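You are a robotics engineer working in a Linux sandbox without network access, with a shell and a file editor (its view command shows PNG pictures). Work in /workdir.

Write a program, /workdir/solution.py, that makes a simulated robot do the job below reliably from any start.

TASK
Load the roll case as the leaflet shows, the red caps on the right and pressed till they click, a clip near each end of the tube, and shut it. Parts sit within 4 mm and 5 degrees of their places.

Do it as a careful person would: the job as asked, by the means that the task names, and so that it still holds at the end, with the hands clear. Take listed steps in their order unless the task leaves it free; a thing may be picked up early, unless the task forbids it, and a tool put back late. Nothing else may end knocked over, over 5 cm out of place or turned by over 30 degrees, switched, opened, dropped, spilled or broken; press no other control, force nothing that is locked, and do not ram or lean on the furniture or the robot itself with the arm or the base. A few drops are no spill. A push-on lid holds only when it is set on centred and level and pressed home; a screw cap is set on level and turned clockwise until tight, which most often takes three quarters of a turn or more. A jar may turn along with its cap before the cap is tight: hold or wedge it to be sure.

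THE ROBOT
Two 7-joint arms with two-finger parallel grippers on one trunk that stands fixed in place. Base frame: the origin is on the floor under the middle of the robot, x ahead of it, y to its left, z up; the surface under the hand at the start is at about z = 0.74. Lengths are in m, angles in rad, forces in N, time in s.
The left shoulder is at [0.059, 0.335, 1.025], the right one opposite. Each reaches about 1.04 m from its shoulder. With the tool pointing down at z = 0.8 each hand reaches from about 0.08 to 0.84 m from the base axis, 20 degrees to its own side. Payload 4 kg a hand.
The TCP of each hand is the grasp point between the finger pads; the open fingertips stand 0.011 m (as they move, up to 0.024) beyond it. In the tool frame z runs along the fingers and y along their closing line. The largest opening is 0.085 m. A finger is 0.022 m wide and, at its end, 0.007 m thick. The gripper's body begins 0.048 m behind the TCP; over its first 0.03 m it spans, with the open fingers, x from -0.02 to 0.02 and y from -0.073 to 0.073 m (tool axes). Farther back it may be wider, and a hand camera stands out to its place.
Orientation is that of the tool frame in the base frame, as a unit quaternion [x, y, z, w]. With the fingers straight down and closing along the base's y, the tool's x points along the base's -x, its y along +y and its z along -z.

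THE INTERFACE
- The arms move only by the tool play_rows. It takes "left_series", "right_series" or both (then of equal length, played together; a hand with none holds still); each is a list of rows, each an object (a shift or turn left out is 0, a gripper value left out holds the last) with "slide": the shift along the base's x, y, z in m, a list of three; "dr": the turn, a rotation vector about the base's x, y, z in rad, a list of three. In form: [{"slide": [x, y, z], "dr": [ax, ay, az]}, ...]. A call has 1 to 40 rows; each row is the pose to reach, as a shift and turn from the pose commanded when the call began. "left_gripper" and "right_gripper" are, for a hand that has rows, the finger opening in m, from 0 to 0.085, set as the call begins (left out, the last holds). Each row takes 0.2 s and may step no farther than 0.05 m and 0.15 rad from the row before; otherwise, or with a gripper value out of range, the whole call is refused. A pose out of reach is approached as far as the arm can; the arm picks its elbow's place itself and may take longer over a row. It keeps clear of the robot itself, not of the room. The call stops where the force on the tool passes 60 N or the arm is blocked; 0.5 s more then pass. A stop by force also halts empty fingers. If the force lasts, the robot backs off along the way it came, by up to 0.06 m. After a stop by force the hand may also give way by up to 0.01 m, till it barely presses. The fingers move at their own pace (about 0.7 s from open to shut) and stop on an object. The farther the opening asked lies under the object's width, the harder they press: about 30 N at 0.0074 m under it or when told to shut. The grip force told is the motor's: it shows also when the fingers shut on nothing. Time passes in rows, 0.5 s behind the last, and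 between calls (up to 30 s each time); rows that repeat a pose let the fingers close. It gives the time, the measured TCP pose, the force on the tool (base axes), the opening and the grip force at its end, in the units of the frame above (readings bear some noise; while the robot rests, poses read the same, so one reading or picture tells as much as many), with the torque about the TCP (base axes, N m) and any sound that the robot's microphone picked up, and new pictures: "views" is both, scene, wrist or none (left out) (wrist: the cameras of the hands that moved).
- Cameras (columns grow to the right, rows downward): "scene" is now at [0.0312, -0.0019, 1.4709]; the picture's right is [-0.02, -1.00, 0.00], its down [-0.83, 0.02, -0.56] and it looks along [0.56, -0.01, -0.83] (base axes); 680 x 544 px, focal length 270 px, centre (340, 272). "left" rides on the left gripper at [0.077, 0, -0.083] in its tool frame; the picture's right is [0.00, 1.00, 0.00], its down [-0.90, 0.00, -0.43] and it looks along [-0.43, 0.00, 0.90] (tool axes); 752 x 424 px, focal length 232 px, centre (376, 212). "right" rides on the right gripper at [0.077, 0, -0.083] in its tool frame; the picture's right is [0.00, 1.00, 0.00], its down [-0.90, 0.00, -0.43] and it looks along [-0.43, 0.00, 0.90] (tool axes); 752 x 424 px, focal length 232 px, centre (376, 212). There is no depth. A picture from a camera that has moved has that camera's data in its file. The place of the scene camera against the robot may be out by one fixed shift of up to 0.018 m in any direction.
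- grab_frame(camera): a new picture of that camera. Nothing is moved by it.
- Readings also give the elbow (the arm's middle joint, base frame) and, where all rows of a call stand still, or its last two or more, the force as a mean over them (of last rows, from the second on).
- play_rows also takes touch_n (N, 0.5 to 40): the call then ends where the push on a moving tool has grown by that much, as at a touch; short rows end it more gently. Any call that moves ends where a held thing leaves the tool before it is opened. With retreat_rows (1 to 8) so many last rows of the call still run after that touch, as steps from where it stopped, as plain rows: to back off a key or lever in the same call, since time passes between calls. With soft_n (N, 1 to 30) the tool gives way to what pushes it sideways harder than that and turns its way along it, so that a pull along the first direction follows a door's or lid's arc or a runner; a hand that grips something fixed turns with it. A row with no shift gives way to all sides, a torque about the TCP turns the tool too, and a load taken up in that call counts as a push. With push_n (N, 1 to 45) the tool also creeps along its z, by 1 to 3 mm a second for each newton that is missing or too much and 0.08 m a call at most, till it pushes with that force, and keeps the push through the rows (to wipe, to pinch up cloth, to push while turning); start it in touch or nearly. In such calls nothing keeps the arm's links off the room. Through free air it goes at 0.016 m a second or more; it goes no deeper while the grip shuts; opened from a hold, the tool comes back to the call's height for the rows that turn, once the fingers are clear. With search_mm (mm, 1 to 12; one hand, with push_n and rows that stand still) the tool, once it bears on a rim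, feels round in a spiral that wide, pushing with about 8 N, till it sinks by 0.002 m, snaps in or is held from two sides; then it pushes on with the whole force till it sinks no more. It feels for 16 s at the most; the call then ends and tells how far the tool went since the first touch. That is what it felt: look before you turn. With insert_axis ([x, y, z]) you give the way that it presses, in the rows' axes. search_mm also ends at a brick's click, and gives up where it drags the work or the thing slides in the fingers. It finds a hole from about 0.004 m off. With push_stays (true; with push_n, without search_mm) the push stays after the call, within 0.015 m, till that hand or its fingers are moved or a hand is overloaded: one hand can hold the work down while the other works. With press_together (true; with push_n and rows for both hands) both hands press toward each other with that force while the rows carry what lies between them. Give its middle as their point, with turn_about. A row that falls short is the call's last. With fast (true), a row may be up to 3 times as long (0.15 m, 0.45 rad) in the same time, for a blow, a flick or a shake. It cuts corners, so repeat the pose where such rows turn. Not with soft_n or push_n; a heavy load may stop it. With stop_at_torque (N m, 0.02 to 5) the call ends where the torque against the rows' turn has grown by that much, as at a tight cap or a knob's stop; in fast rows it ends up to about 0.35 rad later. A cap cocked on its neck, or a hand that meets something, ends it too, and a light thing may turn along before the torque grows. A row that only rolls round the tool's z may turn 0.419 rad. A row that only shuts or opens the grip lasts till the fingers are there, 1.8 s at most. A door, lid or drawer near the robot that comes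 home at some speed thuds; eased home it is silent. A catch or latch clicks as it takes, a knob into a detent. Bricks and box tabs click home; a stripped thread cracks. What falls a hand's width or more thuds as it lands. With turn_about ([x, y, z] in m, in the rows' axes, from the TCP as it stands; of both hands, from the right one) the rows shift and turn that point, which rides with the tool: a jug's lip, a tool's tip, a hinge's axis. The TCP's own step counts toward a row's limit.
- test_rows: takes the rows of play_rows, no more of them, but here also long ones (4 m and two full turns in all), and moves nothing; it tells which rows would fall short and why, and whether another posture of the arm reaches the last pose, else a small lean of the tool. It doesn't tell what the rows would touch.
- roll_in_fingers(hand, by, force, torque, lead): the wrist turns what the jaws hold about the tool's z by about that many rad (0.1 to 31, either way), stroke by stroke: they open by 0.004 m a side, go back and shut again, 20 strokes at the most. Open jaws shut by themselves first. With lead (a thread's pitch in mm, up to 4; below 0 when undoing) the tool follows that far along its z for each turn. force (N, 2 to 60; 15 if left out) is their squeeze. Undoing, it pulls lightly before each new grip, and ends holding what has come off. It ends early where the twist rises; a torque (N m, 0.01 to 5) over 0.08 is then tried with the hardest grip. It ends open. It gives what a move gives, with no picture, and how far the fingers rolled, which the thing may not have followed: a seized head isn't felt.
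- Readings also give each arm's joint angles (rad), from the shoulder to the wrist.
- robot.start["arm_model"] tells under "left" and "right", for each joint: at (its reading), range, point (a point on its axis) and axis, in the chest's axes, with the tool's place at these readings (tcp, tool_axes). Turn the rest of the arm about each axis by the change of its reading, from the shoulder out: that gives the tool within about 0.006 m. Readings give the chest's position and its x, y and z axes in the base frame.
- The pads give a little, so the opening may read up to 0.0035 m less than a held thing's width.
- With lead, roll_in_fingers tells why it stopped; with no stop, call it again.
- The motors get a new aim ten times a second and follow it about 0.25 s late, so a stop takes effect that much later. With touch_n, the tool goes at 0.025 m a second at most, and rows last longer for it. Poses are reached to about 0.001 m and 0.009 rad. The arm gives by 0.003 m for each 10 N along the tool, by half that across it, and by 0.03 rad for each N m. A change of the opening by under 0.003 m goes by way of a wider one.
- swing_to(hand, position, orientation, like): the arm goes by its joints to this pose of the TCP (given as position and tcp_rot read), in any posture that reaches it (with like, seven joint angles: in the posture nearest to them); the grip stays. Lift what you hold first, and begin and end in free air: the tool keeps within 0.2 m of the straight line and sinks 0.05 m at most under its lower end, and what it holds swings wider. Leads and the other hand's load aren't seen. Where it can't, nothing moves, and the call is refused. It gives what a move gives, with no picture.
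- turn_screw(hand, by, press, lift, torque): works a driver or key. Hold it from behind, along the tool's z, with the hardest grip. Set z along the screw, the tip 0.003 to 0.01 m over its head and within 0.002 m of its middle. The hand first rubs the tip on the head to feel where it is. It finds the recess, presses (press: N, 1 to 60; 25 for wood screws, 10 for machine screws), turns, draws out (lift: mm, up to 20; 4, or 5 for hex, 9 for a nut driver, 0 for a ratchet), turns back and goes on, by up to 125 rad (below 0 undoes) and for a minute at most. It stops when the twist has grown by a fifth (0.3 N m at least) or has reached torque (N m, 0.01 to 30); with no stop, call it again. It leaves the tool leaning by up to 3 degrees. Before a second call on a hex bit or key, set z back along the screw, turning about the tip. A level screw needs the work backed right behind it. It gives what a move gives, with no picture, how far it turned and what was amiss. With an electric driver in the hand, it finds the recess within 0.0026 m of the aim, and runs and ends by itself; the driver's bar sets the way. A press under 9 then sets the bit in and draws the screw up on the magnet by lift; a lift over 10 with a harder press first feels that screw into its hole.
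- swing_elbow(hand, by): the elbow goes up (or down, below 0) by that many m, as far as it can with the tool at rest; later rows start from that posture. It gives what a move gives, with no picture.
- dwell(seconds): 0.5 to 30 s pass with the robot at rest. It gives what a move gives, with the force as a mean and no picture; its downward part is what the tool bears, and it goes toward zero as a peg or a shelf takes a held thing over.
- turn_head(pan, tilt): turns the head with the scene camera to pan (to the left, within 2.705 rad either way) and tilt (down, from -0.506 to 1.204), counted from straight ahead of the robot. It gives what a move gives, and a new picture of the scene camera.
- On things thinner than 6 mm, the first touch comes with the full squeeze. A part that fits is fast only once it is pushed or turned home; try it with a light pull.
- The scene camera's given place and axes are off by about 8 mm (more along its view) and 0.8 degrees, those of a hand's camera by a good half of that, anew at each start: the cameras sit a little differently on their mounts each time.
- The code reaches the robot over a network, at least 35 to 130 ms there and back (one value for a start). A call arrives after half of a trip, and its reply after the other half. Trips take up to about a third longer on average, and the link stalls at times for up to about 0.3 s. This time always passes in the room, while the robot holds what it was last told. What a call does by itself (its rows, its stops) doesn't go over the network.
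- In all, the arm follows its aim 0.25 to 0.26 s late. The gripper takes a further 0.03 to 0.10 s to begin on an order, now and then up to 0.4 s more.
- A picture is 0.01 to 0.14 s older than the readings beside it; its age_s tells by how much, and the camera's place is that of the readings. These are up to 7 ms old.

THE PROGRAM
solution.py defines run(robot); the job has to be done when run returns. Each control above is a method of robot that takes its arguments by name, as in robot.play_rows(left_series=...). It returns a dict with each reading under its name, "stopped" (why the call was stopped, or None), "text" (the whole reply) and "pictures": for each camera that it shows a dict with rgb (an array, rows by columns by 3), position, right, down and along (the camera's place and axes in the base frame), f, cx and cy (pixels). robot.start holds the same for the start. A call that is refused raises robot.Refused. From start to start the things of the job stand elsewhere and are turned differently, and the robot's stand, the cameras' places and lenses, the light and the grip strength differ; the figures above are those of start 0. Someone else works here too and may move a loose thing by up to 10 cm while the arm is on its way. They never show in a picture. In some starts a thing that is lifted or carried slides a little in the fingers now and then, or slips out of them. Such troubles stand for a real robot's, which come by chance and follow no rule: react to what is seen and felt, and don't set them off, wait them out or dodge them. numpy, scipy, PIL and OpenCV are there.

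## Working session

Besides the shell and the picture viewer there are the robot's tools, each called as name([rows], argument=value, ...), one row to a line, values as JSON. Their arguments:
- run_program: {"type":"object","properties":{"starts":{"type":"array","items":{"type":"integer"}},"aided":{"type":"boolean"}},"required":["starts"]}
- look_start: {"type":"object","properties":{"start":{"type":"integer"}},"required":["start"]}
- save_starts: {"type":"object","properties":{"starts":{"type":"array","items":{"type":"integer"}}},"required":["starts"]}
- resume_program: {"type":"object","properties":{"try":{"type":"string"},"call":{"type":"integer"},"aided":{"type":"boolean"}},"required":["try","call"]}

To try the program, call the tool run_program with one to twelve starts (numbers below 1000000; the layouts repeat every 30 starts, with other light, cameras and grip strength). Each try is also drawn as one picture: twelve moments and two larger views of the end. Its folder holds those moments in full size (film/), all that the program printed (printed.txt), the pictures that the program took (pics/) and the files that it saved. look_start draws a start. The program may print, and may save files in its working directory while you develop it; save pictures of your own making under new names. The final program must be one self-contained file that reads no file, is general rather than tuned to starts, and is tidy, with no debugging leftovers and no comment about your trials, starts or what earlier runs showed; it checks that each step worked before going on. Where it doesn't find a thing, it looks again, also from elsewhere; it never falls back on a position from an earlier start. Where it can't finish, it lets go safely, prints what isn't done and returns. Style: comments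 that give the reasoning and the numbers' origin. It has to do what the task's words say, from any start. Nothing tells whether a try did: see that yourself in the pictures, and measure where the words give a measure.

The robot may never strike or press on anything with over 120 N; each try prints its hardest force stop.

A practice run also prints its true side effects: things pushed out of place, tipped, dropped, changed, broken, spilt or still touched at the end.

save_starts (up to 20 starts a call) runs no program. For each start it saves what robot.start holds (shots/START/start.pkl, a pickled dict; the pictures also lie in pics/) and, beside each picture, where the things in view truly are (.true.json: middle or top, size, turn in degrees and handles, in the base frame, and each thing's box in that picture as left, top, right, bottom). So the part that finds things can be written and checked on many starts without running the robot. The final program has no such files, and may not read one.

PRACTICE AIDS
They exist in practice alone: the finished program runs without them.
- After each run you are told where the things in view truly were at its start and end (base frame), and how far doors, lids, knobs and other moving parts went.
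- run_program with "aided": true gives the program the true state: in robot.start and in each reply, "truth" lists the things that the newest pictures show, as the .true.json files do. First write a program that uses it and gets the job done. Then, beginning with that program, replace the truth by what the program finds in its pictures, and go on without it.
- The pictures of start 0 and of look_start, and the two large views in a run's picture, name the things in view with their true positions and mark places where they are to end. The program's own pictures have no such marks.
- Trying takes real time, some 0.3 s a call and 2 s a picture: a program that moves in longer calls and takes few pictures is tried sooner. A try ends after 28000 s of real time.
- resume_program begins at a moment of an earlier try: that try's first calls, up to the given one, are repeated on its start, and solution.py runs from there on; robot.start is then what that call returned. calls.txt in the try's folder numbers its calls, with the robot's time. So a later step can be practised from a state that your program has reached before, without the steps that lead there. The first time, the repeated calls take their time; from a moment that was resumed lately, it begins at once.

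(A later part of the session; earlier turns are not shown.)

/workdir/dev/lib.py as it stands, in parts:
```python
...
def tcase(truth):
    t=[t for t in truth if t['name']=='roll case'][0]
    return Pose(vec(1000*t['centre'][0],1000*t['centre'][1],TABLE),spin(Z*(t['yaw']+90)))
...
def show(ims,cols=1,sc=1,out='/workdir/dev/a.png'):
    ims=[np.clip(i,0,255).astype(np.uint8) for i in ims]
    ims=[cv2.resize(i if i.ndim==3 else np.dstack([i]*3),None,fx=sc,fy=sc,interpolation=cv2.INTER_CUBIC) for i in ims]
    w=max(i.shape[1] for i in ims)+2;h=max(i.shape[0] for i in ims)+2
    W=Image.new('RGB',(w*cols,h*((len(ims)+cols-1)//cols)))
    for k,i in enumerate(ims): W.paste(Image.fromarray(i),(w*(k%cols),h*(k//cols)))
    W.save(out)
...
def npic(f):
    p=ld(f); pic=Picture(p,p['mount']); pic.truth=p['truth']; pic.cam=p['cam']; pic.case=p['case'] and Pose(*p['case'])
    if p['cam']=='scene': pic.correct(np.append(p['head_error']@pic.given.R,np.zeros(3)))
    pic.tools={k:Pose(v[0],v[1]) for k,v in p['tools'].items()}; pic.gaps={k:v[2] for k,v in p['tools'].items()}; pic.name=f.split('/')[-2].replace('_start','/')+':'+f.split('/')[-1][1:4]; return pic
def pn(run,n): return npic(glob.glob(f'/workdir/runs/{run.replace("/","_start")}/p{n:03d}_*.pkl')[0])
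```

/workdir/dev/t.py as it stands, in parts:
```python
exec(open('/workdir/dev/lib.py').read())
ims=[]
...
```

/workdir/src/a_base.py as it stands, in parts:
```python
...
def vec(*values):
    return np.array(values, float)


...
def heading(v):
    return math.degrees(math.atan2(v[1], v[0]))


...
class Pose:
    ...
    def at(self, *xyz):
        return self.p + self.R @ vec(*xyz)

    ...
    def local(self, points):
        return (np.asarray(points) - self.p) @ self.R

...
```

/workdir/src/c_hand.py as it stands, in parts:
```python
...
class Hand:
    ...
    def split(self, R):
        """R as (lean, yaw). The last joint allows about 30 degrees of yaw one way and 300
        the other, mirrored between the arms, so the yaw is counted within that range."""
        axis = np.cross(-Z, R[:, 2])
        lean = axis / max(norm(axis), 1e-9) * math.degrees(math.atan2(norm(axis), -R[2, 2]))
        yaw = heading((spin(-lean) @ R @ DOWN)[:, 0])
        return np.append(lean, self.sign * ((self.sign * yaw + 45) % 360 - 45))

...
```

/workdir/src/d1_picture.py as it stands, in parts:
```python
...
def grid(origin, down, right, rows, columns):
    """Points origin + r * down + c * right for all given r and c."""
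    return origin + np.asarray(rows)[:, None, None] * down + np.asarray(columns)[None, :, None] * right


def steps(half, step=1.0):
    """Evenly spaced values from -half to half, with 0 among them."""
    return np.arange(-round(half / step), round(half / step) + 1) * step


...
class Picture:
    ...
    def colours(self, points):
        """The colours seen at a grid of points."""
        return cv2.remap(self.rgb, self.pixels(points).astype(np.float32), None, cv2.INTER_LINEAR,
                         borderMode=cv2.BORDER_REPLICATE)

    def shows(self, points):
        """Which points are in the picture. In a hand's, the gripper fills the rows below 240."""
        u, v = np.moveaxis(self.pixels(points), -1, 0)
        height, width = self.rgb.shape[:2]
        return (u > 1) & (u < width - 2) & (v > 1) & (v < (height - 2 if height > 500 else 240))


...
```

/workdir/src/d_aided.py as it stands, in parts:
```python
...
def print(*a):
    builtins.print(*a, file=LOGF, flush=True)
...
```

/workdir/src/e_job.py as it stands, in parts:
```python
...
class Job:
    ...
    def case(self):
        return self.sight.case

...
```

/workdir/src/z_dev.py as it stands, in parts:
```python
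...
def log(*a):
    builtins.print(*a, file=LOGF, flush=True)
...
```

```bash
cd /workdir; cat src/d5_sight.py; cat dev/seg.sh dev/brief.sh dev/resume.sh dev/lib.py
```

```text
# ---------------------------------------------------------------- where to look from

EYE = Pose(vec(77, 0, -83), spin(Y * -25.5) @ np.column_stack([Y, -X, Z]))     # in the tool's axes
GAZE = spin(Y * -8) @ Z                 # the middle of what the gripper leaves in sight
WORKPLACE = vec(480, 0, TABLE)          # with 620 mm round it, all that the hands can reach
HEAD_TURNS = ((0, 0.95), (0.35, 0.85), (-0.35, 1.05))


class Sight:
    """Finds things: roughly with the head's camera, then closely with a hand's."""

    def __init__(self, robot, left, right):
        self.robot, self.left, self.right = robot, left, right
        self.case, self.empty, self.lid_touched = None, True, False
        self.head_error = np.zeros(3)
        self.watched = None                 # the case's pose as the head sees it, and how clearly

    def look(self, hand):
        return Picture(self.robot.grab_frame(camera=hand.side)["pictures"][hand.side], hand.mount)

    def overviews(self):
        """Pictures of the table, each with the head turned elsewhere."""
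        for pan, tilt in HEAD_TURNS:
            picture = Picture(self.robot.turn_head(pan=pan, tilt=tilt)["pictures"]["scene"], np.zeros(6))
            picture.correct(np.append(self.head_error @ picture.given.R, np.zeros(3)))
            yield picture

    def view(self, hand, target, yaws, distance, aside=0.0):
        """A picture of the target from above, the camera `aside` along the fingers' closing line.
        The hand takes the first yaw that suits, and leans if the arm is too short or too long."""
        level = unit((target - hand.shoulder) * vec(1, 1, 0))
        poses = []
        for lean in (0, 15, -15, 30):
            for yaw in yaws:
                R = spin(np.cross(level, Z) * lean) @ spin(Z * yaw) @ DOWN
                poses.append(placing(EYE.p + GAZE * distance - Y * aside, target, R))
        hand.go(hand.rise(), grip=85)
        hand.travel(*hand.choose([pose.moved(Z * max(0, TABLE + 190 - pose.p[2])), pose] for pose in poses
                                 if hand.stretch(pose) < 220 and self.clear_of_case(pose, 85)))
        return self.look(hand)

    def clear_of_case(self, pose, opening):
        """Whether the fingers, their links and the camera keep off the case and its open lid."""
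        corners = [(11, opening / 2 + 7, FINGER - 12 * (opening / 85) ** 2), (11, opening / 2 + 14, -15), (20, opening / 2 + 35, -35),
                   (20, 73, -48), (45, 45, -120)]
        points = [(x * i, y * j, z) for x, y, z in corners for i in (1, -1) for j in (1, -1)]
        x, y, z = self.case.local(pose.world(points + [(100, 25, -70), (100, -25, -70)])).T
        box = (abs(x) < 110) & (abs(y) < WALL + 22) & (z < np.where((x < -100) & (abs(y) < WALL - 8), 40, RIM + 4))
        lid = (x > HINGE[0] - 15 + 0.4 * (z - RIM)) & (abs(y) < WALL + 15) & (z < RIM + LID)
        return not (box | lid).any()

    def on_table(self, part):
        """Whether a part is neither in the case nor one of the pictures on the leaflet behind it."""
        x, y, _ = self.case.local(part.p)
        return x < 130 and (x < -112 or abs(y) > WALL + 30) and part.p[0] > 150 and abs(part.p[1]) < 540

    def survey(self):
        """Find the case, and by it the errors of all three cameras."""
        for picture in self.overviews():
            try:
                rough = self.case = find_print(picture, Pose(WORKPLACE, np.eye(3)), 260, 40)
                break
            except Trouble:
                continue
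        else:
            raise Trouble("the case is not in sight")
        self.watched = fit_case(next(self.overviews()), rough, 12, 3.2)
        views = [self.views_of_print(hand) for hand in (self.right, self.left)]
        self.check_case()
        self.case, (self.right.mount, self.left.mount), misfit = adjust(self.case, views)
        if misfit > 0.6:
            raise Trouble("the views of the case do not agree")
        self.head_error += self.case.p - rough.p
        self.watched = self.watched[0].moved(self.case.p - rough.p), self.watched[1]

    def case_moved(self, least):
        """How the head sees the case, if that is clearly more than `least` mm from before.
        The head's errors are the same in both sights, so the difference is good to 2 mm."""
        if self.lid_touched or not self.watched:    # half of the watched edges are the open lid's
            return None
        picture = next(self.overviews())
        before, clearness = self.watched
        _, stayed = fit_case(picture, before, 0, 0)
        if stayed < clearness - 0.02:
            now, score = fit_case(picture, before, 112, 16)
            if score > stayed + 0.035 and max(norm(now.at(0, y, 0) - before.at(0, y, 0)) for y in (-WALL, WALL)) > least:
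                return now, score
        return None

    def check_case(self):
        """An arm may hide much of the case, so only a large move counts."""
        if self.case_moved(14):
            raise Trouble("the case has been moved")

    def follow_case(self):
        """With both arms aside: find the case again if it has been moved."""
        moved = self.case_moved(2.5)
        if moved and self.empty:
            self.survey()
        elif moved:
            before, now = self.watched[0], moved[0]
            self.case, self.watched = Pose(self.case.p + now.p - before.p, now.R @ before.R.T @ self.case.R), moved

    def views_of_print(self, hand):
        """Turned and leaning views, the highest first: they tell a camera's error from the case's."""
        views = []
        for x, y, z, yaw, lean in ((-20, 0, 150, 0, 10), (-40, 30, 100, 30, 10), (-10, -50, 150, 90, 0),
                                   (-50, 20, 120, 150, 0), (-20, 0, 95, 90, 22), (0, 10, 105, 0, 25)):
            pose = Pose(self.case.at(x, y * hand.sign, z),
                        self.case.R @ spin(Y * -lean) @ spin(Z * yaw * hand.sign) @ DOWN)
            pose = hand.drawn_in(pose, 215)
            if not (self.clear_of_case(pose, 85) and hand.can(pose)):
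                continue
            hand.travel(pose, grip=85)
            picture = self.look(hand)
            try:
                self.case = find_print(picture, self.case, 110, 10)
            except Trouble:
                continue
            letters = find_letters(picture, self.case)
            if len(letters) >= 5:
                views.append((picture, letters))
        hand.park()
        if len(views) < 3:
            raise Trouble(f"the {hand.side} camera cannot read the case's print")
        return views

    def rod(self, kind):
        """A loose roll, spindle or tube; of several, the leftmost."""
        thick = kind.width > 20
        like, level = (FOIL, Z * 22) if thick else (SPINDLE, Z * 24)    # axes' heights in the trays
        for turn, picture in zip((30, 90, 90), self.overviews()):
            rough = [rod for rod in spot_rods(picture, like, WORKPLACE + level, 620, turn)
                     if rod.score > 10 / turn and self.on_table(rod)]
            while rough:
                first = rough[0]
                group = [rod for rod in rough[:4] if norm(rod.p - first.p) < 170 and abs(rod.axis @ first.axis) > 0.98]
                rough = [rod for rod in rough if rod not in group]
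                hand = self.left if first.p[1] > 0 else self.right
                try:
                    return hand, self.rod_among(hand, kind, group)
                except Trouble:
                    hand.park()
        raise Trouble(f"no {kind.name} is in sight")

    def rod_among(self, hand, kind, group):
        """Look at some rods from two places, the picture's long side along them."""
        like, axis = group[0].kind, group[0].toward(X).axis
        middle = (max(group, key=lambda rod: rod.p[1]).p + min(group, key=lambda rod: rod.p[1]).p) / 2
        yaws = [heading(axis) + 90 * hand.sign, heading(axis) - 90 * hand.sign]
        top = self.view(hand, middle, yaws, 270)
        slanted = self.view(hand, middle, [heading(axis), heading(axis) + 180], 300, 110 * hand.sign)
        rods = []
        for rod in spot_rods(top, like, middle, 130, 6, axis)[:len(group) + 1]:
            if rod.score > 0.3:
                rod = fit_sides(top, rod, Z, (-135, 135), 6)
                rods.append(tell_apart(top, rod))
        rods = [rod for rod in sort_rolls(rods, (top, slanted)) if rod.kind is kind and rod.score > 1.5]
        if not rods:
            raise Trouble(f"none of these is the {kind.name}")
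        rod = max(rods, key=lambda rod: rod.p[1])
        p = meeting((top, slanted), (rod.p, fit_sides(slanted, rod, Z, (-100, 100), 10).p))
        if p[2] < rod.p[2] - 8:             # it is not in its tray's rests
            rod.p = vec(p[0], p[1], max(p[2], TABLE + kind.width / 2))
        return rod

    def held_rod(self, holder, observer, held):
        """How a rod sits in the holder's fingers. The other hand looks at its end from the front,
        where the plain lid is behind it."""
        kind, tool = held.kind, holder.pose
        part = held.out_of(tool).toward(-Y * holder.sign)
        ways = []
        for lean in (50, 42, 34):
            for distance, yaw in ((215, 0), (215, 20), (190, 0)):
                R = self.case.R @ spin(Z * yaw * -observer.sign) @ spin(Y * -lean) @ DOWN
                pose = placing(EYE.p + spin(Y * -17) @ Z * distance, part.end() - part.axis * 25, R)
                ways.append([pose.back(60), pose])
        observer.travel(*observer.choose(ways))
        picture = self.look(observer)
        part = fit_held(picture, part, tool)
        if part.score < 3.6:
            raise Trouble(f"the {kind.name} is not seen in the {holder.side} hand")
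        return part.within(tool).toward(X), picture

    def laid(self, kind, x, z):
        """A roll or the tube as it lies in the case, and the picture of it."""
        part = Part(kind, self.case.at(x, 0, z), self.case.R[:, 1])
        picture = self.view(self.right, part.p, [heading(self.case.R[:, 0])], 215)
        picture.eye = picture.eye.moved(-part.axis * rim_shift(picture, self.case, x + 20))
        part = fit_sides(picture, part, Z, (-135, 135), 10)
        ended = fit_ends(picture, part, (1.5 - kind.length / 2, kind.length / 2 - 1.5), 10)    # its rims are rounded
        if part.score < 2.5:
            raise Trouble(f"the {kind.name} is not seen in its place")
        return ended, picture

    def fitting(self, hand, kind):
        """A loose cap or clip, the one most to this hand's side, and a picture from over it."""
        for least, picture in zip((0.17, 0.14, 0.1), self.overviews()):
            rough = [part for part in spot_fittings(picture, kind, WORKPLACE + Z * 15, 560)
                     if part.score > least and self.on_table(part)]
            for part in sorted(rough[:3], key=lambda part: -part.p[1] * hand.sign):
                try:
                    return self.fitting_near(hand, part)
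                except Trouble:
                    continue
            hand.park()
        raise Trouble(f"no {kind.name} is in sight")

    def fitting_near(self, hand, rough):
        kind = rough.kind
        yaws = [yaw * hand.sign for yaw in (60, 100, 20, 150, 200)]
        slanted = self.view(hand, rough.p, yaws, 170, 100 * hand.sign)
        top = self.view(hand, rough.p, yaws, 180)
        near = [part for part in spot_fittings(top, kind, rough.p, 70) if part.score > 0.09]
        if not near:
            raise Trouble(f"the {kind.name} is gone")
        x, y, _ = min(near, key=lambda part: norm(part.p - rough.p)).p
        guesses = [Part(kind, vec(x, y, TABLE + 2 + kind.length / 2), -Z)]
        guesses += [Part(kind, vec(x, y, TABLE + 2 + kind.width / 2), spin(Z * yaw) @ X) for yaw in range(0, 180, 6)]
        part = max((match_outline(top, guess, 5) for guess in guesses), key=lambda part: part.score)
        part = fit_fitting((top, slanted), part, 5)
        if part.score < 0.75:
            raise Trouble(f"this is no {kind.name}")
        return part, top

    def confirm(self, hand, part):
        """Someone may have moved the part since it was found."""
        picture = self.look(hand)
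        if part.kind.length < 100:
            there = match_outline(picture, part, 4).score > 0.63
        else:
            grip = (hand.pose.p - part.p) @ part.axis
            there = fit_sides(picture, part, Z, (grip - 20, grip + 90), 4).score > 2.5
        if not there:
            raise Trouble(f"the {part.kind.name} has been moved")
#!/bin/bash
# seg.sh RUN/START from-call to-call : compact log between calls
awk -v a=$2 -v b=$3 '{ if (match($0,/^[lr] #[0-9]+/)) n=substr($0,4,RLENGTH-3)+0; if (n>=a && n<=b) print }' /workdir/runs/${1/\//_start}/log.txt | sed -E "s/, /,/g; s/  +/ /g; ${Q:-s/ q\[[^]]*\]//;} s/\. / /g; s/stopped in row ([0-9]+) \([a-z]+ hand\): the force on the tool changed.*/TOUCH/" | cut -c1-${4:-140}
#!/bin/bash
# brief.sh NNN [pattern] [width]
for d in /workdir/runs/$1_start*; do echo "== $d"; grep -hE "${2:-^!!|REFUSED|Error|heard: [^s]|left the|slid}" $d/log.txt | cut -c1-${3:-200}; done
#!/bin/bash
# resume.sh RUN/START PICNUMBER 'python statements on job (;-separated)'
cd /workdir; python - "$@" <<'P'
import sys,glob,pickle,numpy as np
run,n,code=sys.argv[1].replace('/','_start'),int(sys.argv[2]),sys.argv[3]
fs=[f for f in sorted(glob.glob(f'runs/{run}/p*.pkl')) if int(f.split('/')[-1][1:4])<=n]
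P=[pickle.load(open(f,'rb')) for f in fs]; m={p['cam']:p['mount'].tolist() for p in P}; p=P[-1]
open('src/z_resume.py','w').write(f'''
def resumed(job):
    s = job.sight; s.case = Pose(np.array({p['case'][0].tolist()}), np.array({p['case'][1].tolist()})); s.empty = False
    job.left.mount, job.right.mount, s.head_error = np.array({m['left']}), np.array({m['right']}), np.array({p['head_error'].tolist()})
    s.watched = fit_case(next(s.overviews()), s.case, 12, 3.2)
    {code}
Job.run = resumed
''')
P
./build.sh z_dev.py z_resume.py
import pickle,glob,sys,os,time
for f in ('a_base','b_parts','d1_picture','d2_case','d3_rods','d4_fittings','d5_sight'):
    if os.path.exists(f'/workdir/src/{f}.py'): exec(compile(open(f'/workdir/src/{f}.py').read(),f,'exec'))
from PIL import Image
Z6=np.zeros(6)
def ld(f): return pickle.load(open(f,'rb'))
def files(run,tag): return sorted(glob.glob(f'/workdir/runs/{run}/p*_{tag}.pkl'))
def tcase(truth):
    t=[t for t in truth if t['name']=='roll case'][0]
    return Pose(vec(1000*t['centre'][0],1000*t['centre'][1],TABLE),spin(Z*(t['yaw']+90)))
def tparts(truth,kind):
    out=[]
    for t in truth:
        if t['name']==kind.name:
            a=spin(Z*(t['yaw']+90))@spin(Y*(t['tilt']-90))@X
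            out.append(Part(kind,1000*np.array(t['centre']),a if kind.length>100 or t['tilt']>45 else -Z))
    return out
def shot0(s):
    import json
    p=ld(f'/workdir/shots/{s}/start.pkl')['pictures']['scene']; T={}
    for c in ('scene','left','right'):
        for t in json.load(open(f'/workdir/shots/{s}/pics/000_{c}.true.json'))['things']: T[(t['name'],tuple(t['centre']))]=t
    p['truth']=list(T.values()); return p
def show(ims,cols=1,sc=1,out='/workdir/dev/a.png'):
    ims=[np.clip(i,0,255).astype(np.uint8) for i in ims]
    ims=[cv2.resize(i if i.ndim==3 else np.dstack([i]*3),None,fx=sc,fy=sc,interpolation=cv2.INTER_CUBIC) for i in ims]
    w=max(i.shape[1] for i in ims)+2;h=max(i.shape[0] for i in ims)+2
    W=Image.new('RGB',(w*cols,h*((len(ims)+cols-1)//cols)))
    for k,i in enumerate(ims): W.paste(Image.fromarray(i),(w*(k%cols),h*(k//cols)))
    W.save(out)
np.set_printoptions(precision=2,suppress=True,linewidth=170)
_M={}
def mounts(run):
    if run not in _M:
        t=tcase(ld(files(run,'scene_survey')[0])['truth']); views=[]
        for side in ('right','left'):
            v=[]
            for f in files(run,side+'_cal'):
                pic=Picture(ld(f),Z6)
                try: L=find_letters(pic,find_print(pic,t,30,4))
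                except Trouble: continue
                if len(L)>=5: v.append((pic,L))
            views.append(v)
        c,m,e=adjust(t,views); _M[run]={'right':m[0],'left':m[1],'case':c,'scene':Z6}
    return _M[run]
def pic_of(f):
    p=ld(f); run=f.split('/')[-2]; pic=Picture(p,mounts(run)[p['cam']]); pic.truth=p['truth']; pic.cam=p['cam']
    pic.tools={k:Pose(v[0],v[1]) for k,v in p['tools'].items()}; pic.gaps={k:v[2] for k,v in p['tools'].items()}; pic.name=run[-1]+':'+f.split('/')[-1][1:4]; return pic
RUNS=['021_start0','020_start1']+[f'023_start{k}' for k in range(2,8)]
def npic(f):
    p=ld(f); pic=Picture(p,p['mount']); pic.truth=p['truth']; pic.cam=p['cam']; pic.case=p['case'] and Pose(*p['case'])
    if p['cam']=='scene': pic.correct(np.append(p['head_error']@pic.given.R,np.zeros(3)))
    pic.tools={k:Pose(v[0],v[1]) for k,v in p['tools'].items()}; pic.gaps={k:v[2] for k,v in p['tools'].items()}; pic.name=f.split('/')[-2].replace('_start','/')+':'+f.split('/')[-1][1:4]; return pic
def pn(run,n): return npic(glob.glob(f'/workdir/runs/{run.replace("/","_start")}/p{n:03d}_*.pkl')[0])
```

```bash
cd /workdir; grep -nE "^!!|STEP" runs/035_start90/log.txt | tail -22 | cut -c1-150; dev/seg.sh 035/90 925 953 230
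```

```text
958:STEP withdraw left # 952
960:STEP withdraw right # 953
973:STEP fit_tube # 964
992:STEP fit_clip -1 # 984
1019:STEP fit_clip 1 # 1009
1063:STEP place_clips # 1049
1081:!! the fingers missed the guide clip
1082:STEP withdraw right # 1065
1089:STEP withdraw left # 1071
1093:STEP place_clips # 1073
1110:!! the fingers missed the guide clip
1111:STEP withdraw right # 1088
1119:STEP withdraw left # 1095
1123:STEP place_clips # 1097
1142:!! the fingers missed the guide clip
1143:STEP withdraw right # 1114
1150:STEP withdraw left # 1120
1154:STEP place_clips # 1122
1172:!! the fingers met something above the guide clip
1173:STEP withdraw right # 1138
1180:STEP withdraw left # 1144
1182:!! Not done: set the clips' places; centre the rolls; shut the lid
l #925 1173.0 [ 394 112 1056.] F[0.1,0.0,0.0] g33.9 s38
l #926 1174.1 [ 393 198 1058.] F[0.4,-1.2,-0.3] g33.9 s57
l #927 1175.2 [ 394 242 1060.] F[1.5,0.7,0.2] g33.9 s67
l #928 1176.0 [ 395 287 1063.] F[0.1,0.7,0.5] g33.9 s79
l #929 swing_elbow 1177.8 [ 396 287 1062.] F[-0.6,-0.2,0.0] g33.9 s45
l #930 1178.6 [ 400 333 1064.] F[0.4,-0.5,0.5] g33.9 s57
l #931 1180.3 [ 398 420 1067.] F[-0.6,-0.1,0.2] g33.9 s71
l #932 swing_elbow 1181.8 [ 398 420 1067.] F[0.7,-1.2,0.6] g33.9 s48
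l #933 1183.0 [ 399 557 1071.] F[0.2,0.1,0.0] g33.9 s63
l #934 1183.9 [ 400 602 1070.] F[0.0,-0.3,-0.5] g33.9 s65
SEE clips [-114.7 114.3] true [-113.9,115.3]
r #935 1185.4 [492 -45 868.] F[-0.1,-0.3,-0.5] g13.5 s44 HOLD ide tube [ 0.8 0.6 18 ] t90
 pic 94 scene checkcase
SEE fitcase 0 [0 0.] 0.0 0.686
SEE fitcase 112 [ 5.5 -0.4] 0.2 0.69
r #937 1189.0 [491 -42 836.] F[1.1,-0.6,-0.8] g13.5 s43 HOLD ide tube [ 0.4 0.3 17.8] t90
r #938 1190.0 [492 -40 836.] F[0.1,-0.3,0.3] g13.5 s43 HOLD ide tube [ 0.9 0.1 18.2] t90
r #939 1191.0 [492 -40 836.] F[0.2,0.3,-1.7] g13.5 s43 HOLD ide tube [-0 0 17.4] t90
r #940 1192.6 [491 -39 820.] F[-0.8,-1.6,-1.0] g13.5 s44 HOLD ide tube [ 0.4 -0.1 18.3] t90 TOUCH
r #941 1193.4 [491 -37 837.] F[0.2,-0.6,0.4] g13.5 s44 HOLD ide tube [ 0.3 -0.1 17.3] t90
r #942 1195.0 [491 -39 820.] F[-0.4,-2.1,0.6] g13.5 s43 HOLD ide tube [ 0.1 -0 17.4] t86 TOUCH
r #943 1195.8 [492 -42 838.] F[-0.5,-0.1,-0.5] g13.5 s43 HOLD ide tube [ 1 -0.1 17.7] t86
r #944 1197.8 [493 -41 814.] F[-0.3,0.2,0.0] g13.5 s43 HOLD ide tube [ 0.5 -0.2 17 ] t89 TOUCH
r #945 1199.3 [495 -39 837.] F[0.0,0.6,-1.6] g13.5 s42 HOLD ide tube [ 0.8 0.4 18 ] t89
r #946 1200.8 [495 -38 824.] F[-0.4,-0.1,-0.7] g13.5 s42 HOLD ide tube [ 0.1 0.2 16.9] t86 TOUCH
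r #947 1201.6 [490 -40 836.] F[0.3,-0.1,-1.0] g13.5 s42 HOLD ide tube [ 0.6 0.5 17.4] t86
r #948 1203.2 [490 -40 819.] F[1.6,-0.2,-0.6] g13.5 s42 HOLD ide tube [ 0.6 0 17.4] t90 TOUCH
r #949 1204.0 [492 -42 836.] F[1.2,-0.6,-0.8] g13.5 s41 HOLD ide tube [ 0.8 -0.2 17.6] t89
r #950 1205.6 [492 -41 820.] F[-0.7,2.4,-0.9] g13.5 s42 HOLD ide tube [ 0.5 -0 17.5] t92 TOUCH
r #951 1206.4 [491 -41 838.] F[-0.3,-0.1,-0.5] g13.5 s41 HOLD ide tube [ 1 -0.5 17 ] t93
r #952 1208.5 [492 -40 815.] F[2.6,-0.2,0.6] g13.5 s40 HOLD ide tube [ 0.2 0.3 16.9] t91 TOUCH
!! the tube did not go down into its pockets
STEP withdraw left # 952
l #953 1209.5 [ 400 602 1071.] F[-0.5,0.4,-0.5] g42.9 s65
STEP withdraw right # 953
```

```bash
cd /workdir; cat src/z_dev.py; cat dev/final.py; cat dev/m.py
```

```text
# ======== development only
import pickle, builtins, sys, traceback
LOGF = open('log.txt', 'w')
ST = {'n': 0, 'all': [], 'job': None}
np.set_printoptions(precision=1, suppress=True, linewidth=200)
def print(*a):
    builtins.print('!!', *a, file=LOGF, flush=True); builtins.print(*a)
def log(*a):
    builtins.print(*a, file=LOGF, flush=True)
def tparts(kind):
    out = []
    for t in ST['all']:
        if t['name'] == kind.name:
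            a = spin(Z * (t['yaw'] + 90)) @ spin(Y * (t['tilt'] - 90)) @ X
            out.append(Part(kind, 1000 * np.array(t['centre']), a if kind.length > 100 or t['tilt'] > 45 else -Z))
    return out
def err(part):
    c = tparts(part.kind)
    return (part.p - min(c, key=lambda q: norm(q.p - part.p)).p) if c else np.full(3, np.nan)
class Spy:
    def __init__(self, robot):
        self.r, self.start, self.Refused, self.calls = robot, robot.start, robot.Refused, 0
    def __getattr__(self, name):
        def call(**k):
            self.calls += 1
            try:
                reply = getattr(self.r, name)(**k)
            except self.Refused as e:
                log('REFUSED', name, str(e)[:200]); raise
            job = ST['job']
            if reply.get('truth'): ST['all'] = reply['truth']
            if name in ('grab_frame', 'turn_head'):
                cam = k.get('camera', 'scene'); ST['n'] += 1
                f = sys._getframe(1); names = []
                while f and len(names) < 5: names.append(f.f_code.co_name); f = f.f_back
                tag = [n for n in names if n not in ('look', 'view', 'overviews', 'case_moved')][0].replace('_', '')
                p = dict(reply['pictures'][cam]); p.update(truth=reply.get('truth') or [], cam=cam, tag=tag, case=job.case and (job.case.p, job.case.R),
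                    tools={h.side: (h.pose.p, h.pose.R, h.gap) for h in (job.left, job.right)}, head_error=job.sight.head_error,
                    mount={'left': job.left.mount, 'right': job.right.mount, 'scene': np.zeros(6)}[cam])
                pickle.dump(p, open(f"p{ST['n']:03d}_{cam}_{tag}.pkl", 'wb')); log(f"  pic {ST['n']} {cam} {tag}")
            elif name == 'test_rows':
                for s in ('left', 'right'):
                    if reply.get(s + " hand would fall short"): log('   test', s, reply[s + " hand would fall short"][:140])
            else:
                s = k.get('hand') or ('left' if 'left_series' in k else 'right'); hand = getattr(job, s)
                P = Pose(1000 * np.array(reply[s + '_position']), Rotation.from_quat(reply[s + '_tcp_rot']).as_matrix())
                ex = [l[:150] for l in reply['text'].split('\n') if not l.startswith(('time_s', 'left_', 'right_', 'chest', 'head pan')) and 'joints allow' not in l]
                near = ''
                if hand.trail and reply.get('truth'):
                    c = [(norm((P.local(1000 * np.array(t['centre'])) - [0, 0, 15]) * [0.1, 1, 1]), i, t) for i, t in enumerate(reply['truth']) if 'tray' not in t['name'] and 'case' not in t['name']]
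                    if c: t = min(c)[2]; near = f" HOLD {t['name'][-8:]} {P.local(1000 * np.array(t['centre']))} t{t['tilt']}"
                log(f"{s[0]} #{self.calls} {name if name != 'play_rows' else ''} {reply['time_s']:.1f} {P.p.round()} F{reply[s + '_ft_force']} g{1000 * reply[s + '_finger_gap']:.1f} q{np.round(reply[s + '_joint angles'], 1).tolist()} s{Hand(self.r, s, reply).swivel()[0]:.0f}{near}", *ex)
            return reply
        return call
def wrap(cls, name, after=None, before=False):
    old = getattr(cls, name)
    def new(self, *a, **k):
        if before: log('STEP', name, *[getattr(x, 'name', getattr(x, 'side', x)) for x in a], '#', ST['spy'].calls)
        r = old(self, *a, **k)
        if after: after(self, r, *a)
        return r
    new.__name__ = name
    setattr(cls, name, new)
def a_survey(s, r):
    t = [t for t in ST['all'] if t['name'] == 'roll case']
    log('SEE case', s.case.p, round(heading(s.case.R[:, 0]), 2), t and (t[0]['centre'], t[0]['yaw'] + 90), s.left.mount, s.right.mount, s.head_error)
wrap(Sight, 'survey', a_survey)
_clips_on = clips_on
def clips_on(p, t):
    r = _clips_on(p, t); log('SEE clips', np.round(r, 1), 'true', [round(float((c.p - t.p) @ t.axis), 1) for c in tparts(CLIP) if norm(np.cross(c.p - t.p, t.axis)) < 8]); return r
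_fit_case = fit_case
def fit_case(p, g, reach, turn):
    r = _fit_case(p, g, reach, turn); log('SEE fitcase', reach, g.local(r[0].p)[:2], round(heading((g.R.T @ r[0].R)[:, 0]), 2), round(float(r[1]), 3)); return r
wrap(Sight, 'rod', lambda s, r, kind: log('SEE rod', kind.name, r[1].p, 'err', err(r[1]), round(r[1].score, 1)))
wrap(Sight, 'held_rod', lambda s, r, h, o, held: log('SEE held', held.kind.name, held.p, r[0].p, 'tilt', round(math.degrees(r[0].axis[2]), 1), 'err', err(r[0].out_of(h.pose)) @ h.pose.R))
wrap(Sight, 'laid', lambda s, r, kind, x, z: log('SEE laid', kind.name, s.case.local(r[0].p), 'err', err(r[0]) @ s.case.R, round(r[0].score, 1)))
wrap(Sight, 'fitting', lambda s, r, h, kind: log('SEE fitting', kind.name, r[0].p, r[0].axis, 'err', err(r[0]), round(r[0].score, 2)))
for n in ('lay_roll', 'thread_spindle', 'push_spindle', 'press_cap', 'centre_rolls', 'fit_tube', 'fit_clip', 'place_clips', 'shut_lid', 'withdraw'):
    wrap(Job, n, before=True)
_init = Job.__init__
def init(self, robot):
    _init(self, robot); ST['job'] = self
Job.__init__ = init
_run = run
def run(robot):
    ST['spy'] = Spy(robot)
    try:
        _run(ST['spy'])
    except Exception:
        print(traceback.format_exc()[-700:])
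    for k in (PAPER, FOIL, FILM, SPINDLE, CAP, TUBE, CLIP):
        if ST['all'] and ST['job'].case: log('AT', k.name, [ST['job'].case.local(q.p).round(1).tolist() for q in tparts(k)])
import sys,glob,ast,re
for d in sorted(glob.glob(f'/workdir/runs/{sys.argv[1]}_start*')):
    A={}
    for l in open(d+'/log.txt'):
        if l.startswith('AT '): k,v=l[3:].split(' [',1); A[k]=ast.literal_eval('['+v)
    g=lambda k,c=1:[p[c] for p in sorted(A.get(k,[]))]
    print(d.split('_start')[1],'rolls',g('parchment roll')+g('aluminium foil roll')+g('clear film roll'),'spin',g('roll spindle'),'caps',g('spindle cap'),'tube',A.get('guide tube'),'clips',sorted(g('guide clip')))
import sys,pickle,glob
from PIL import Image
# m.py scale cols run:n[:crop] ...
sc,cols=float(sys.argv[1]),int(sys.argv[2]);ims=[]
for a in sys.argv[3:]:
    a=a.split(':');f=glob.glob(f'/workdir/runs/{a[0].replace("/","_start")}/p{int(a[1]):03d}_*.pkl')[0]
    im=Image.fromarray(pickle.load(open(f,'rb'))['rgb'])
    if len(a)>2: im=im.crop([int(v) for v in a[2].split(',')])
    ims.append(im.resize((int(im.width*sc),int(im.height*sc)),Image.LANCZOS))
w=max(i.width for i in ims);h=max(i.height for i in ims)
W=Image.new('RGB',(w*cols,h*((len(ims)+cols-1)//cols)))
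for k,i in enumerate(ims): W.paste(i,(w*(k%cols),h*(k//cols)))
W.save('/workdir/dev/a.png')
```

```bash
cd /workdir; grep -nE "SEE (held|clips|case|rod guide|fitcase)" runs/035_start90/log.txt | tail -32 | cut -c1-170; echo; grep -nE "^!!|STEP fit_tube" runs/035_start75/log.txt| cut -c1-150
```

```text
577:SEE fitcase 0 [0. 0.] 0.0 0.756
601:SEE fitcase 0 [0. 0.] 0.0 0.762
633:SEE fitcase 0 [0. 0.] 0.0 0.76
654:SEE fitcase 0 [0. 0.] 0.0 0.763
680:SEE fitcase 0 [0. 0.] 0.0 0.764
701:SEE fitcase 0 [0. 0.] 0.0 0.766
714:SEE rod guide tube [ 570.7 -410.1  764. ] err [ 0.7 -1.1  0. ] 5.3
750:SEE held guide tube [ 0.3 -0.  16.3] [-0.3 -0.  15.5] tilt -0.1 err [-0.8  0.2 -0.5]
762:SEE clips [] true []
824:SEE held guide tube [-0.3 -0.  15.5] [ 0.6 -0.  15.6] tilt 1.1 err [-0.3  0.3 -0.5]
835:SEE clips [113.3] true [114.0]
858:SEE held guide tube [ 0.6 -0.  15.6] [ 0.2 -0.  15.8] tilt 0.2 err [ 0.2 -0.5 -0.7]
861:SEE clips [-115.2] true [-114.4]
925:SEE held guide tube [ 0.2 -0.  15.8] [ 0.6 -0.  17.2] tilt -0.8 err [-0.3 -0.2 -0.9]
936:SEE clips [-114.7  114.3] true [-113.9, 115.3]
939:SEE fitcase 0 [0. 0.] 0.0 0.686
940:SEE fitcase 112 [ 5.5 -0.4] 0.2 0.69
972:SEE fitcase 0 [0. 0.] 0.0 0.767
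984:SEE rod guide tube [ 549.9 -412.5  764. ] err [-17.1  -3.5  -8. ] 4.2
1015:SEE held guide tube [ 0.1 -0.  16.4] [ 5.  -0.   9.8] tilt -0.4 err [21.5  0.2  0.6]
1018:SEE clips [-97.7 139.3] true [139.5, -96.7]
1039:SEE held guide tube [ 5.  -0.   9.8] [-8.  -0.   9.4] tilt -1.1 err [8.6 0.5 0.5]
1051:SEE clips [-129.2  109.8] true [-127.7, 109.5]
1054:SEE fitcase 0 [0. 0.] 0.0 0.703
1055:SEE fitcase 112 [ 5.7 -0.2] 0.2 0.708
1071:SEE clips [-134.7   92.7] true []
1092:SEE fitcase 0 [0. 0.] 0.0 0.748
1101:SEE clips [-135.7   87.7] true []
1122:SEE fitcase 0 [0. 0.] 0.0 0.751
1131:SEE clips [-134.2   93.2] true []
1153:SEE fitcase 0 [0. 0.] 0.0 0.748
1163:SEE clips [-134.7   93.2] true []

744:!! the spindle did not slide through the roll
1044:!! the spindle did not slide through the roll
1332:STEP fit_tube # 1307
1601:!! the tube did not go down into its pockets
1619:STEP fit_tube # 1589
1656:!! no guide tube is in sight
1663:STEP fit_tube # 1634
1700:!! no guide tube is in sight
1707:STEP fit_tube # 1679
1744:!! no guide tube is in sight
1749:!! Not done: put the clips on the tube and lay it in; set the clips' places; centre the rolls; shut the lid
```

```bash
cd /workdir; cat > dev/t22.py <<'E'
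exec(open('/workdir/dev/lib.py').read())
import re
for d in sorted(glob.glob('/workdir/runs/03[45]_start*')):
    L=open(d+'/log.txt').read().split('\n')
    idx=[i for i,l in enumerate(L) if 'ide tube' in l and 'TOUCH' in l.replace('the force on the tool changed','TOUCH')]
    if not idx: continue
    i=idx[0]
    n=[int(l.split()[1]) for l in L[:i] if l.startswith('  pic') and 'scene' in l][-1]
    p=npic(glob.glob(f'{d}/p{n:03d}_*.pkl')[0]); t=tcase(p.truth)
    print(d[-11:], 'case est-true', t.local(p.case.p)[:2], round(heading((t.R.T@p.case.R)[:,0]),2))
    for j in idx[:8]:
        l=L[j]
        m=re.search(r'\[\s*(\S+)\s+(\S+)\s+(\S+)\] F(\[.*?\]).*HOLD ide tube (\[.*?\]) t(\S+)',l)
        if not m: continue
        P=vec(*map(float,m.groups()[:3]))
        print('     ',l.split()[1],t.local(P),m.group(4),m.group(5),m.group(6), re.search(r'row \d+',l).group(0))
E
python dev/t22.py | head -90
```

```text
/034_start6 case est-true [-0.48  0.57] 0.32
      #1105 [-89.97  10.75  78.  ] [-0.2, 0.0, -0.6] [-10.9  -0.1  16.3] 88 row 1
      #1107 [-91.18  13.67  80.  ] [-0.3, -1.6, 1.1] [-11.    0.5  16.4] 86 row 1
      #1109 [-89.9    9.75  72.  ] [2.2, -0.8, -1.0] [-11.2   0.4  15.4] 89 row 1
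      #1111 [-89.04  11.82  74.  ] [0.7, -0.5, 0.9] [-11.    0.   15.6] 88 row 1
      #1113 [-92.96  10.54  78.  ] [2.3, 0.3, -0.4] [-11.5   0.6  15.3] 88 row 1
      #1115 [-88.97  10.82  67.  ] [0.5, 0.5, 1.2] [-11.   -0.2  15.4] 90 row 1
034_start61 case est-true [0.16 0.09] 0.12
      #994 [-90.24  -0.31  66.  ] [-0.5, -1.2, -0.6] [ 1.5  0.2 14.1] 90 row 1
034_start63 case est-true [0.05 0.17] -0.16
      #1146 [-88.65  -0.09  70.  ] [0.2, -0.6, -0.6] [-0.1  0.4 18.1] 90 row 1
034_start64 case est-true [ 0.02 -0.07] 0.17
      #1011 [-90.09  -0.72  75.  ] [2.1, -0.3, 0.6] [-0.5  0.4 16.9] 91 row 1
      #1013 [-91.24   2.23  85.  ] [0.8, 0.5, 0.3] [-0.3  0.4 16.9] 87 row 1
      #1015 [-90.09  -0.72  79.  ] [0.4, 3.2, -1.5] [-0.2  0.2 16.2] 94 row 1
      #1017 [-89.09  -0.66  68.  ] [-0.1, -0.6, 1.2] [-0.1 -0.2 16.1] 90 row 1
034_start65 case est-true [-0.44  0.38] -0.46
      #1030 [-89.99  -0.3   66.  ] [0.8, -0.2, 0.9] [ 1.2 -0.5 14.5] 90 row 1
034_start67 case est-true [-0.16  0.65] 0.17
      #1292 [-90.04   1.43  69.  ] [0.4, -0.5, -0.6] [-0.9 -0.5 14.7] 90 row 1
034_start88 case est-true [-0.7  -0.19] -0.09
      #1061 [-90.02  -1.28  70.  ] [0.6, -0.7, 3.6] [ 1.2 -0.2 18.2] 90 row 1Traceback (most recent call last):
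  File "/workdir/dev/t22.py", line 9, in <module>
    p=npic(glob.glob(f'{d}/p{n:03d}_*.pkl')[0]); t=tcase(p.truth)
           ~~~~~~~~~~~~~~~~~~~~~~~~~~~~~~~~^^^
IndexError: list index out of range
```

```bash
cd /workdir; sed -i "s|    p=npic(glob.glob(f'{d}/p{n:03d}_\*.pkl')\[0\]); t=tcase(p.truth)|    g=glob.glob(f'{d}/p{n:03d}_*.pkl')\n    if not g: continue\n    p=npic(g[0]); t=tcase(p.truth)|; s/03\[45\]/035/" dev/t22.py; python dev/t22.py | head -90
```

```text
035_start71 case est-true [-0.69 -0.16] -0.16
      #1092 [-89.34   1.77  67.  ] [1.3, -0.5, 0.7] [-1.8  0.2 14.9] 90 row 1
035_start72 case est-true [-0.34  0.77] -0.29
      #914 [-91.02   0.41  74.  ] [1.3, 0.0, -0.3] [-0.3 -0.2 15.5] 92 row 1
      #916 [-90.07   3.43  82.  ] [-0.2, 0.0, -0.8] [-0.7  0.5 15.1] 86 row 1
      #918 [-90.02   0.43  71.  ] [1.9, -0.3, -1.1] [-0.1 -0.2 14.8] 90 row 1
035_start77 case est-true [0.2 0.6] -0.46
      #936 [-88.98   2.11  65.  ] [0.7, 0.1, 0.8] [ 0.5 -0.5 13.4] 90 row 1
```

```bash
cd /workdir; for d in runs/035_start*; do echo $d $(ls $d/*.pkl | wc -l) $(ls $d/*.pkl | tail -1) $(grep -c "  pic" $d/log.txt); done; ls runs/035_start90 | grep -v pkl; du -sh runs; df -h . | tail -1
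```

```text
runs/035_start64 78 runs/035_start64/p109_scene_checkcase.pkl 109
runs/035_start69 79 runs/035_start69/p110_right_laid.pkl 112
runs/035_start70 93 runs/035_start70/p146_right_rodamong.pkl 146
runs/035_start71 85 runs/035_start71/p116_scene_checkcase.pkl 116
runs/035_start72 112 runs/035_start72/p115_scene_checkcase.pkl 115
runs/035_start73 72 runs/035_start73/p102_right_laid.pkl 104
runs/035_start75 103 runs/035_start75/p158_right_rodamong.pkl 158
runs/035_start76 72 runs/035_start76/p102_right_laid.pkl 104
runs/035_start77 71 runs/035_start77/p101_right_laid.pkl 101
runs/035_start90 88 runs/035_start90/p109_right_laid.pkl 109
calls.txt
log.txt
printed.txt
solution.py
3.8G	runs
/dev/vda        252G  5.4G   76G   7% /
```

```bash
cd /workdir; cat > dev/t22.py <<'E'
exec(open('/workdir/dev/lib.py').read())
import re
for d in sorted(glob.glob(f'/workdir/runs/{sys.argv[1]}_start*')):
    L=open(d+'/log.txt').read().split('\n')
    idx=[i for i,l in enumerate(L) if 'ide tube' in l and 'TOUCH' in l.replace('the force on the tool changed','TOUCH')]
    if not idx: continue
    i=idx[0]
    ns=[int(l.split()[1]) for l in L[:i] if l.startswith('  pic')]
    for n in ns[::-1]:
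        g=glob.glob(f'{d}/p{n:03d}_*.pkl')
        if g:
            p=npic(g[0])
            if any(t['name']=='roll case' for t in p.truth): break
    t=tcase(p.truth)
    print(d[-11:], 'case est-true', t.local(p.case.p)[:2], round(heading((t.R.T@p.case.R)[:,0]),2), ns[-1]-n)
    for j in idx[:8]:
        l=L[j]
        m=re.search(r'\[\s*(\S+)\s+(\S+)\s+(\S+)\] F(\[.*?\]).*HOLD ide tube (\[.*?\]) t(\S+)',l)
        if not m: continue
        P=vec(*map(float,m.groups()[:3]))
        print('     ',l.split()[1],t.local(P),m.group(4),m.group(5),m.group(6))
E
python dev/t22.py 035 | head -90
```

```text
035_start64 case est-true [-0.97 -0.17] 0.27 1
      #1071 [-90.09  -0.72  68.  ] [1.6, 0.1, 0.5] [-0.9  0.1 15.9] 90
035_start69 case est-true [-0.24 -0.44] 0.35 1
      #986 [-89.2    0.22  67.  ] [0.4, -1.0, 0.1] [ 0.5  0.5 15.3] 90
035_start71 case est-true [-0.69 -0.16] -0.16 0
      #1092 [-89.34   1.77  67.  ] [1.3, -0.5, 0.7] [-1.8  0.2 14.9] 90
035_start72 case est-true [-0.34  0.77] -0.29 0
      #914 [-91.02   0.41  74.  ] [1.3, 0.0, -0.3] [-0.3 -0.2 15.5] 92
      #916 [-90.07   3.43  82.  ] [-0.2, 0.0, -0.8] [-0.7  0.5 15.1] 86
      #918 [-90.02   0.43  71.  ] [1.9, -0.3, -1.1] [-0.1 -0.2 14.8] 90
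035_start73 case est-true [ 1.   -0.09] -0.15 1
      #1031 [-89.    -0.55  66.  ] [-0.6, 1.0, 0.2] [ 1.3 -0.2 14.1] 90
035_start75 case est-true [-0.21 -0.16] -0.43 1
      #1563 [-89.09   1.49  71.  ] [2.5, -0.3, -0.2] [-1.3  0.1 15.8] 90
      #1565 [-90.89   2.83  76.  ] [0.9, 0.3, 0.3] [-1.2  0.4 15.2] 90
      #1567 [-92.74  -1.92  84.  ] [0.6, -0.5, 0.8] [-0.7 -0.2 15.3] 93
      #1569 [-88.75   3.46  72.  ] [0.1, 0.1, 0.1] [-1.8  0.1 14.7] 90
      #1571 [-91.24   0.86  83.  ] [0.7, 1.0, -0.3] [-1.8 -0.1 14.6] 93
      #1573 [-87.82  -2.79  78.  ] [0.2, 0.2, 0.8] [-1.5  0.3 15.2] 94
      #1575 [-91.06   1.84  73.  ] [2.3, 0.0, 0.1] [-0.9 -0.2 15.1] 92
035_start76 case est-true [ 0.25 -0.69] -0.52 1
      #903 [-89.04   1.45  66.  ] [0.2, -1.0, 0.7] [-1.2 -0.  14.4] 90
035_start77 case est-true [0.2 0.6] -0.46 0
      #936 [-88.98   2.11  65.  ] [0.7, 0.1, 0.8] [ 0.5 -0.5 13.4] 90
035_start90 case est-true [-0.37 -0.52] 0.12 1
      #940 [-91.05   0.18  80.  ] [-0.8, -1.6, -1.0] [ 0.4 -0.1 18.3] 90
      #942 [-91.05   0.18  80.  ] [-0.4, -2.1, 0.6] [ 0.1 -0.  17.4] 86
      #944 [-89.12  -1.89  74.  ] [-0.3, 0.2, 0.0] [ 0.5 -0.2 17. ] 89
      #946 [-87.02   1.04  84.  ] [-0.4, -0.1, -0.7] [ 0.1  0.2 16.9] 86
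      #948 [-92.08  -0.79  79.  ] [1.6, -0.2, -0.6] [ 0.6  0.  17.4] 90
      #950 [-90.12  -1.86  80.  ] [-0.7, 2.4, -0.9] [ 0.5 -0.  17.5] 92
      #952 [-90.08  -0.86  75.  ] [2.6, -0.2, 0.6] [ 0.2  0.3 16.9] 91
      #1047 [-89.81   7.14  57.  ] [-0.4, 0.5, 0.7] [-17.5  -0.3   6. ] 99
```

```bash
cd /workdir; ls runs/035_start90/*laid* runs/035_start72/*laid* runs/035_start72/*views*| tr '\n' ' '
```

```text
runs/035_start72/p003_right_viewsofprint.pkl runs/035_start72/p004_right_viewsofprint.pkl runs/035_start72/p005_right_viewsofprint.pkl runs/035_start72/p006_right_viewsofprint.pkl runs/035_start72/p007_right_viewsofprint.pkl runs/035_start72/p008_left_viewsofprint.pkl runs/035_start72/p009_left_viewsofprint.pkl runs/035_start72/p010_left_viewsofprint.pkl runs/035_start72/p011_left_viewsofprint.pkl runs/035_start72/p012_left_viewsofprint.pkl runs/035_start72/p028_right_laid.pkl runs/035_start72/p043_right_laid.pkl runs/035_start72/p058_right_laid.pkl runs/035_start72/p095_right_laid.pkl runs/035_start72/p096_right_laid.pkl runs/035_start72/p097_right_laid.pkl runs/035_start72/p099_right_laid.pkl runs/035_start72/p100_right_laid.pkl runs/035_start72/p101_right_laid.pkl runs/035_start72/p102_right_laid.pkl runs/035_start72/p103_right_laid.pkl runs/035_start72/p104_right_laid.pkl runs/035_start72/p105_right_laid.pkl runs/035_start72/p106_right_laid.pkl runs/035_start72/p107_right_laid.pkl runs/035_start72/p108_right_laid.pkl runs/035_start72/p109_right_laid.pkl runs/035_start72/p110_right_laid.pkl runs/035_start72/p111_right_laid.pkl runs/035_start72/p112_right_laid.pkl runs/035_start72/p113_right_laid.pkl runs/035_start90/p028_right_laid.pkl runs/035_start90/p043_right_laid.pkl runs/035_start90/p058_right_laid.pkl runs/035_start90/p103_right_laid.pkl runs/035_start90/p105_right_laid.pkl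 runs/035_start90/p107_right_laid.pkl runs/035_start90/p109_right_laid.pkl 
```

```bash
cd /workdir; python dev/m.py 1 2 035/72:4 035/72:7 035/72:12 035/72:95
```

```text
(no output)
```

View /workdir/dev/a.png

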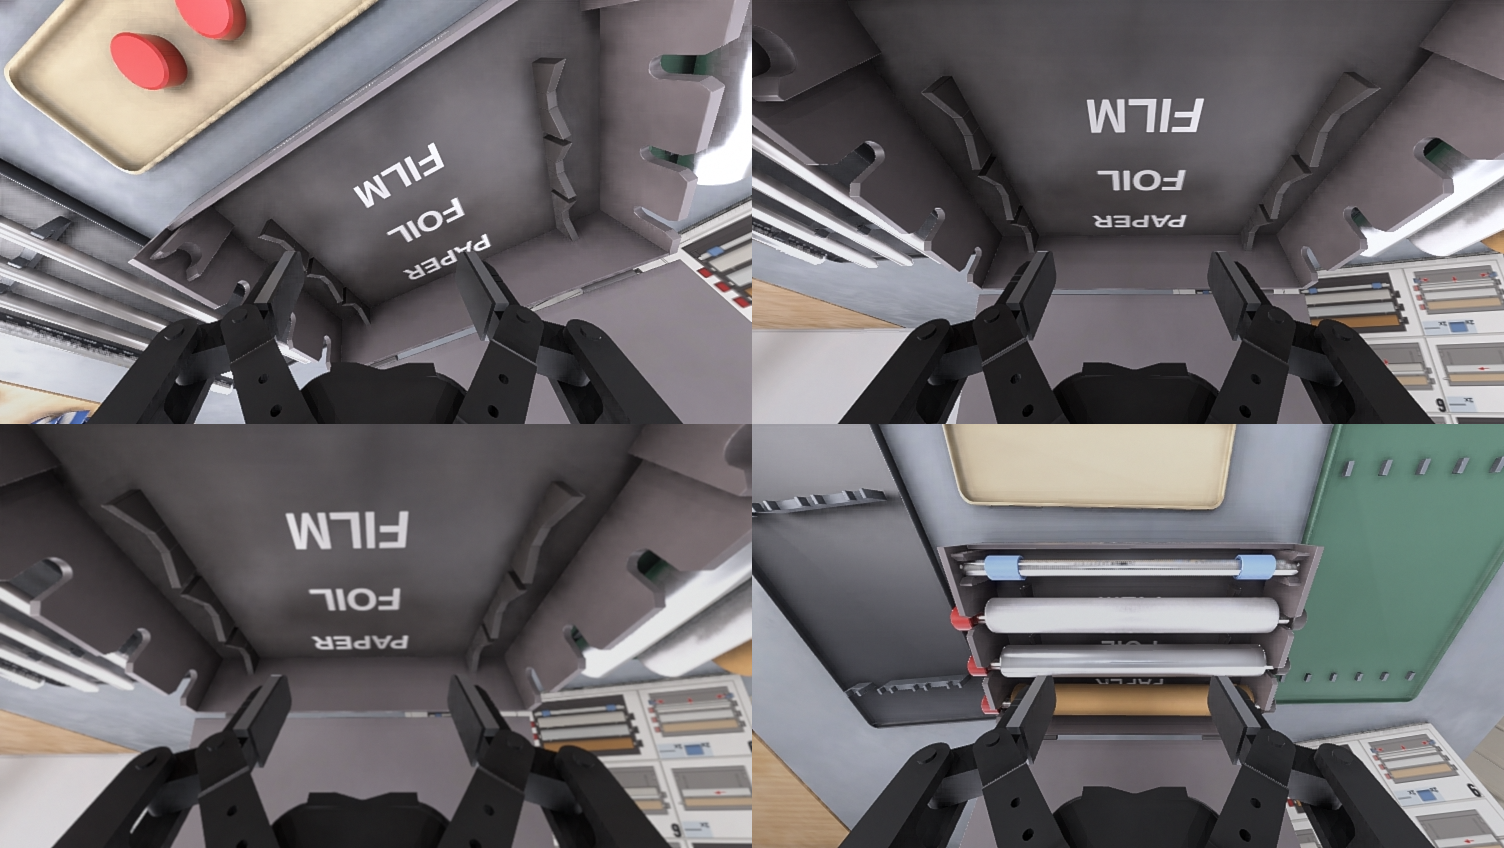

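```bash
cd /workdir; cat > dev/t23.py <<'E'
exec(open('/workdir/dev/lib.py').read())
ims=[]
for run in ('035/72','035/71','035/77'):
  for n in range(3,13):
    try: p=pn(run,n)
    except IndexError: continue
    t=tcase(p.truth)
    for side in (-1,1):
        for y in (149,):
            pts=grid(t.at(-88,side*y,50),-Z,t.R[:,0],steps(25,0.25),steps(25,0.25))
            e=t.local(p.eye.p)
            if p.shows(pts).mean()>0.98 and abs(e[1]-side*y)>(e[2]-50)*0.9:
                im=np.clip(p.colours(pts)*2.2,0,255).astype(np.uint8).copy()
                for k in range(0,201,40): im[k,:6]=(255,0,0); im[:6,k]=(255,0,0)
                cv2.circle(im,(92,94),28,(0,255,0),1)
                ims.append(im)
print(len(ims)); show(ims[:15],5,1.5)
E
python dev/t23.py
```

```text
5
```

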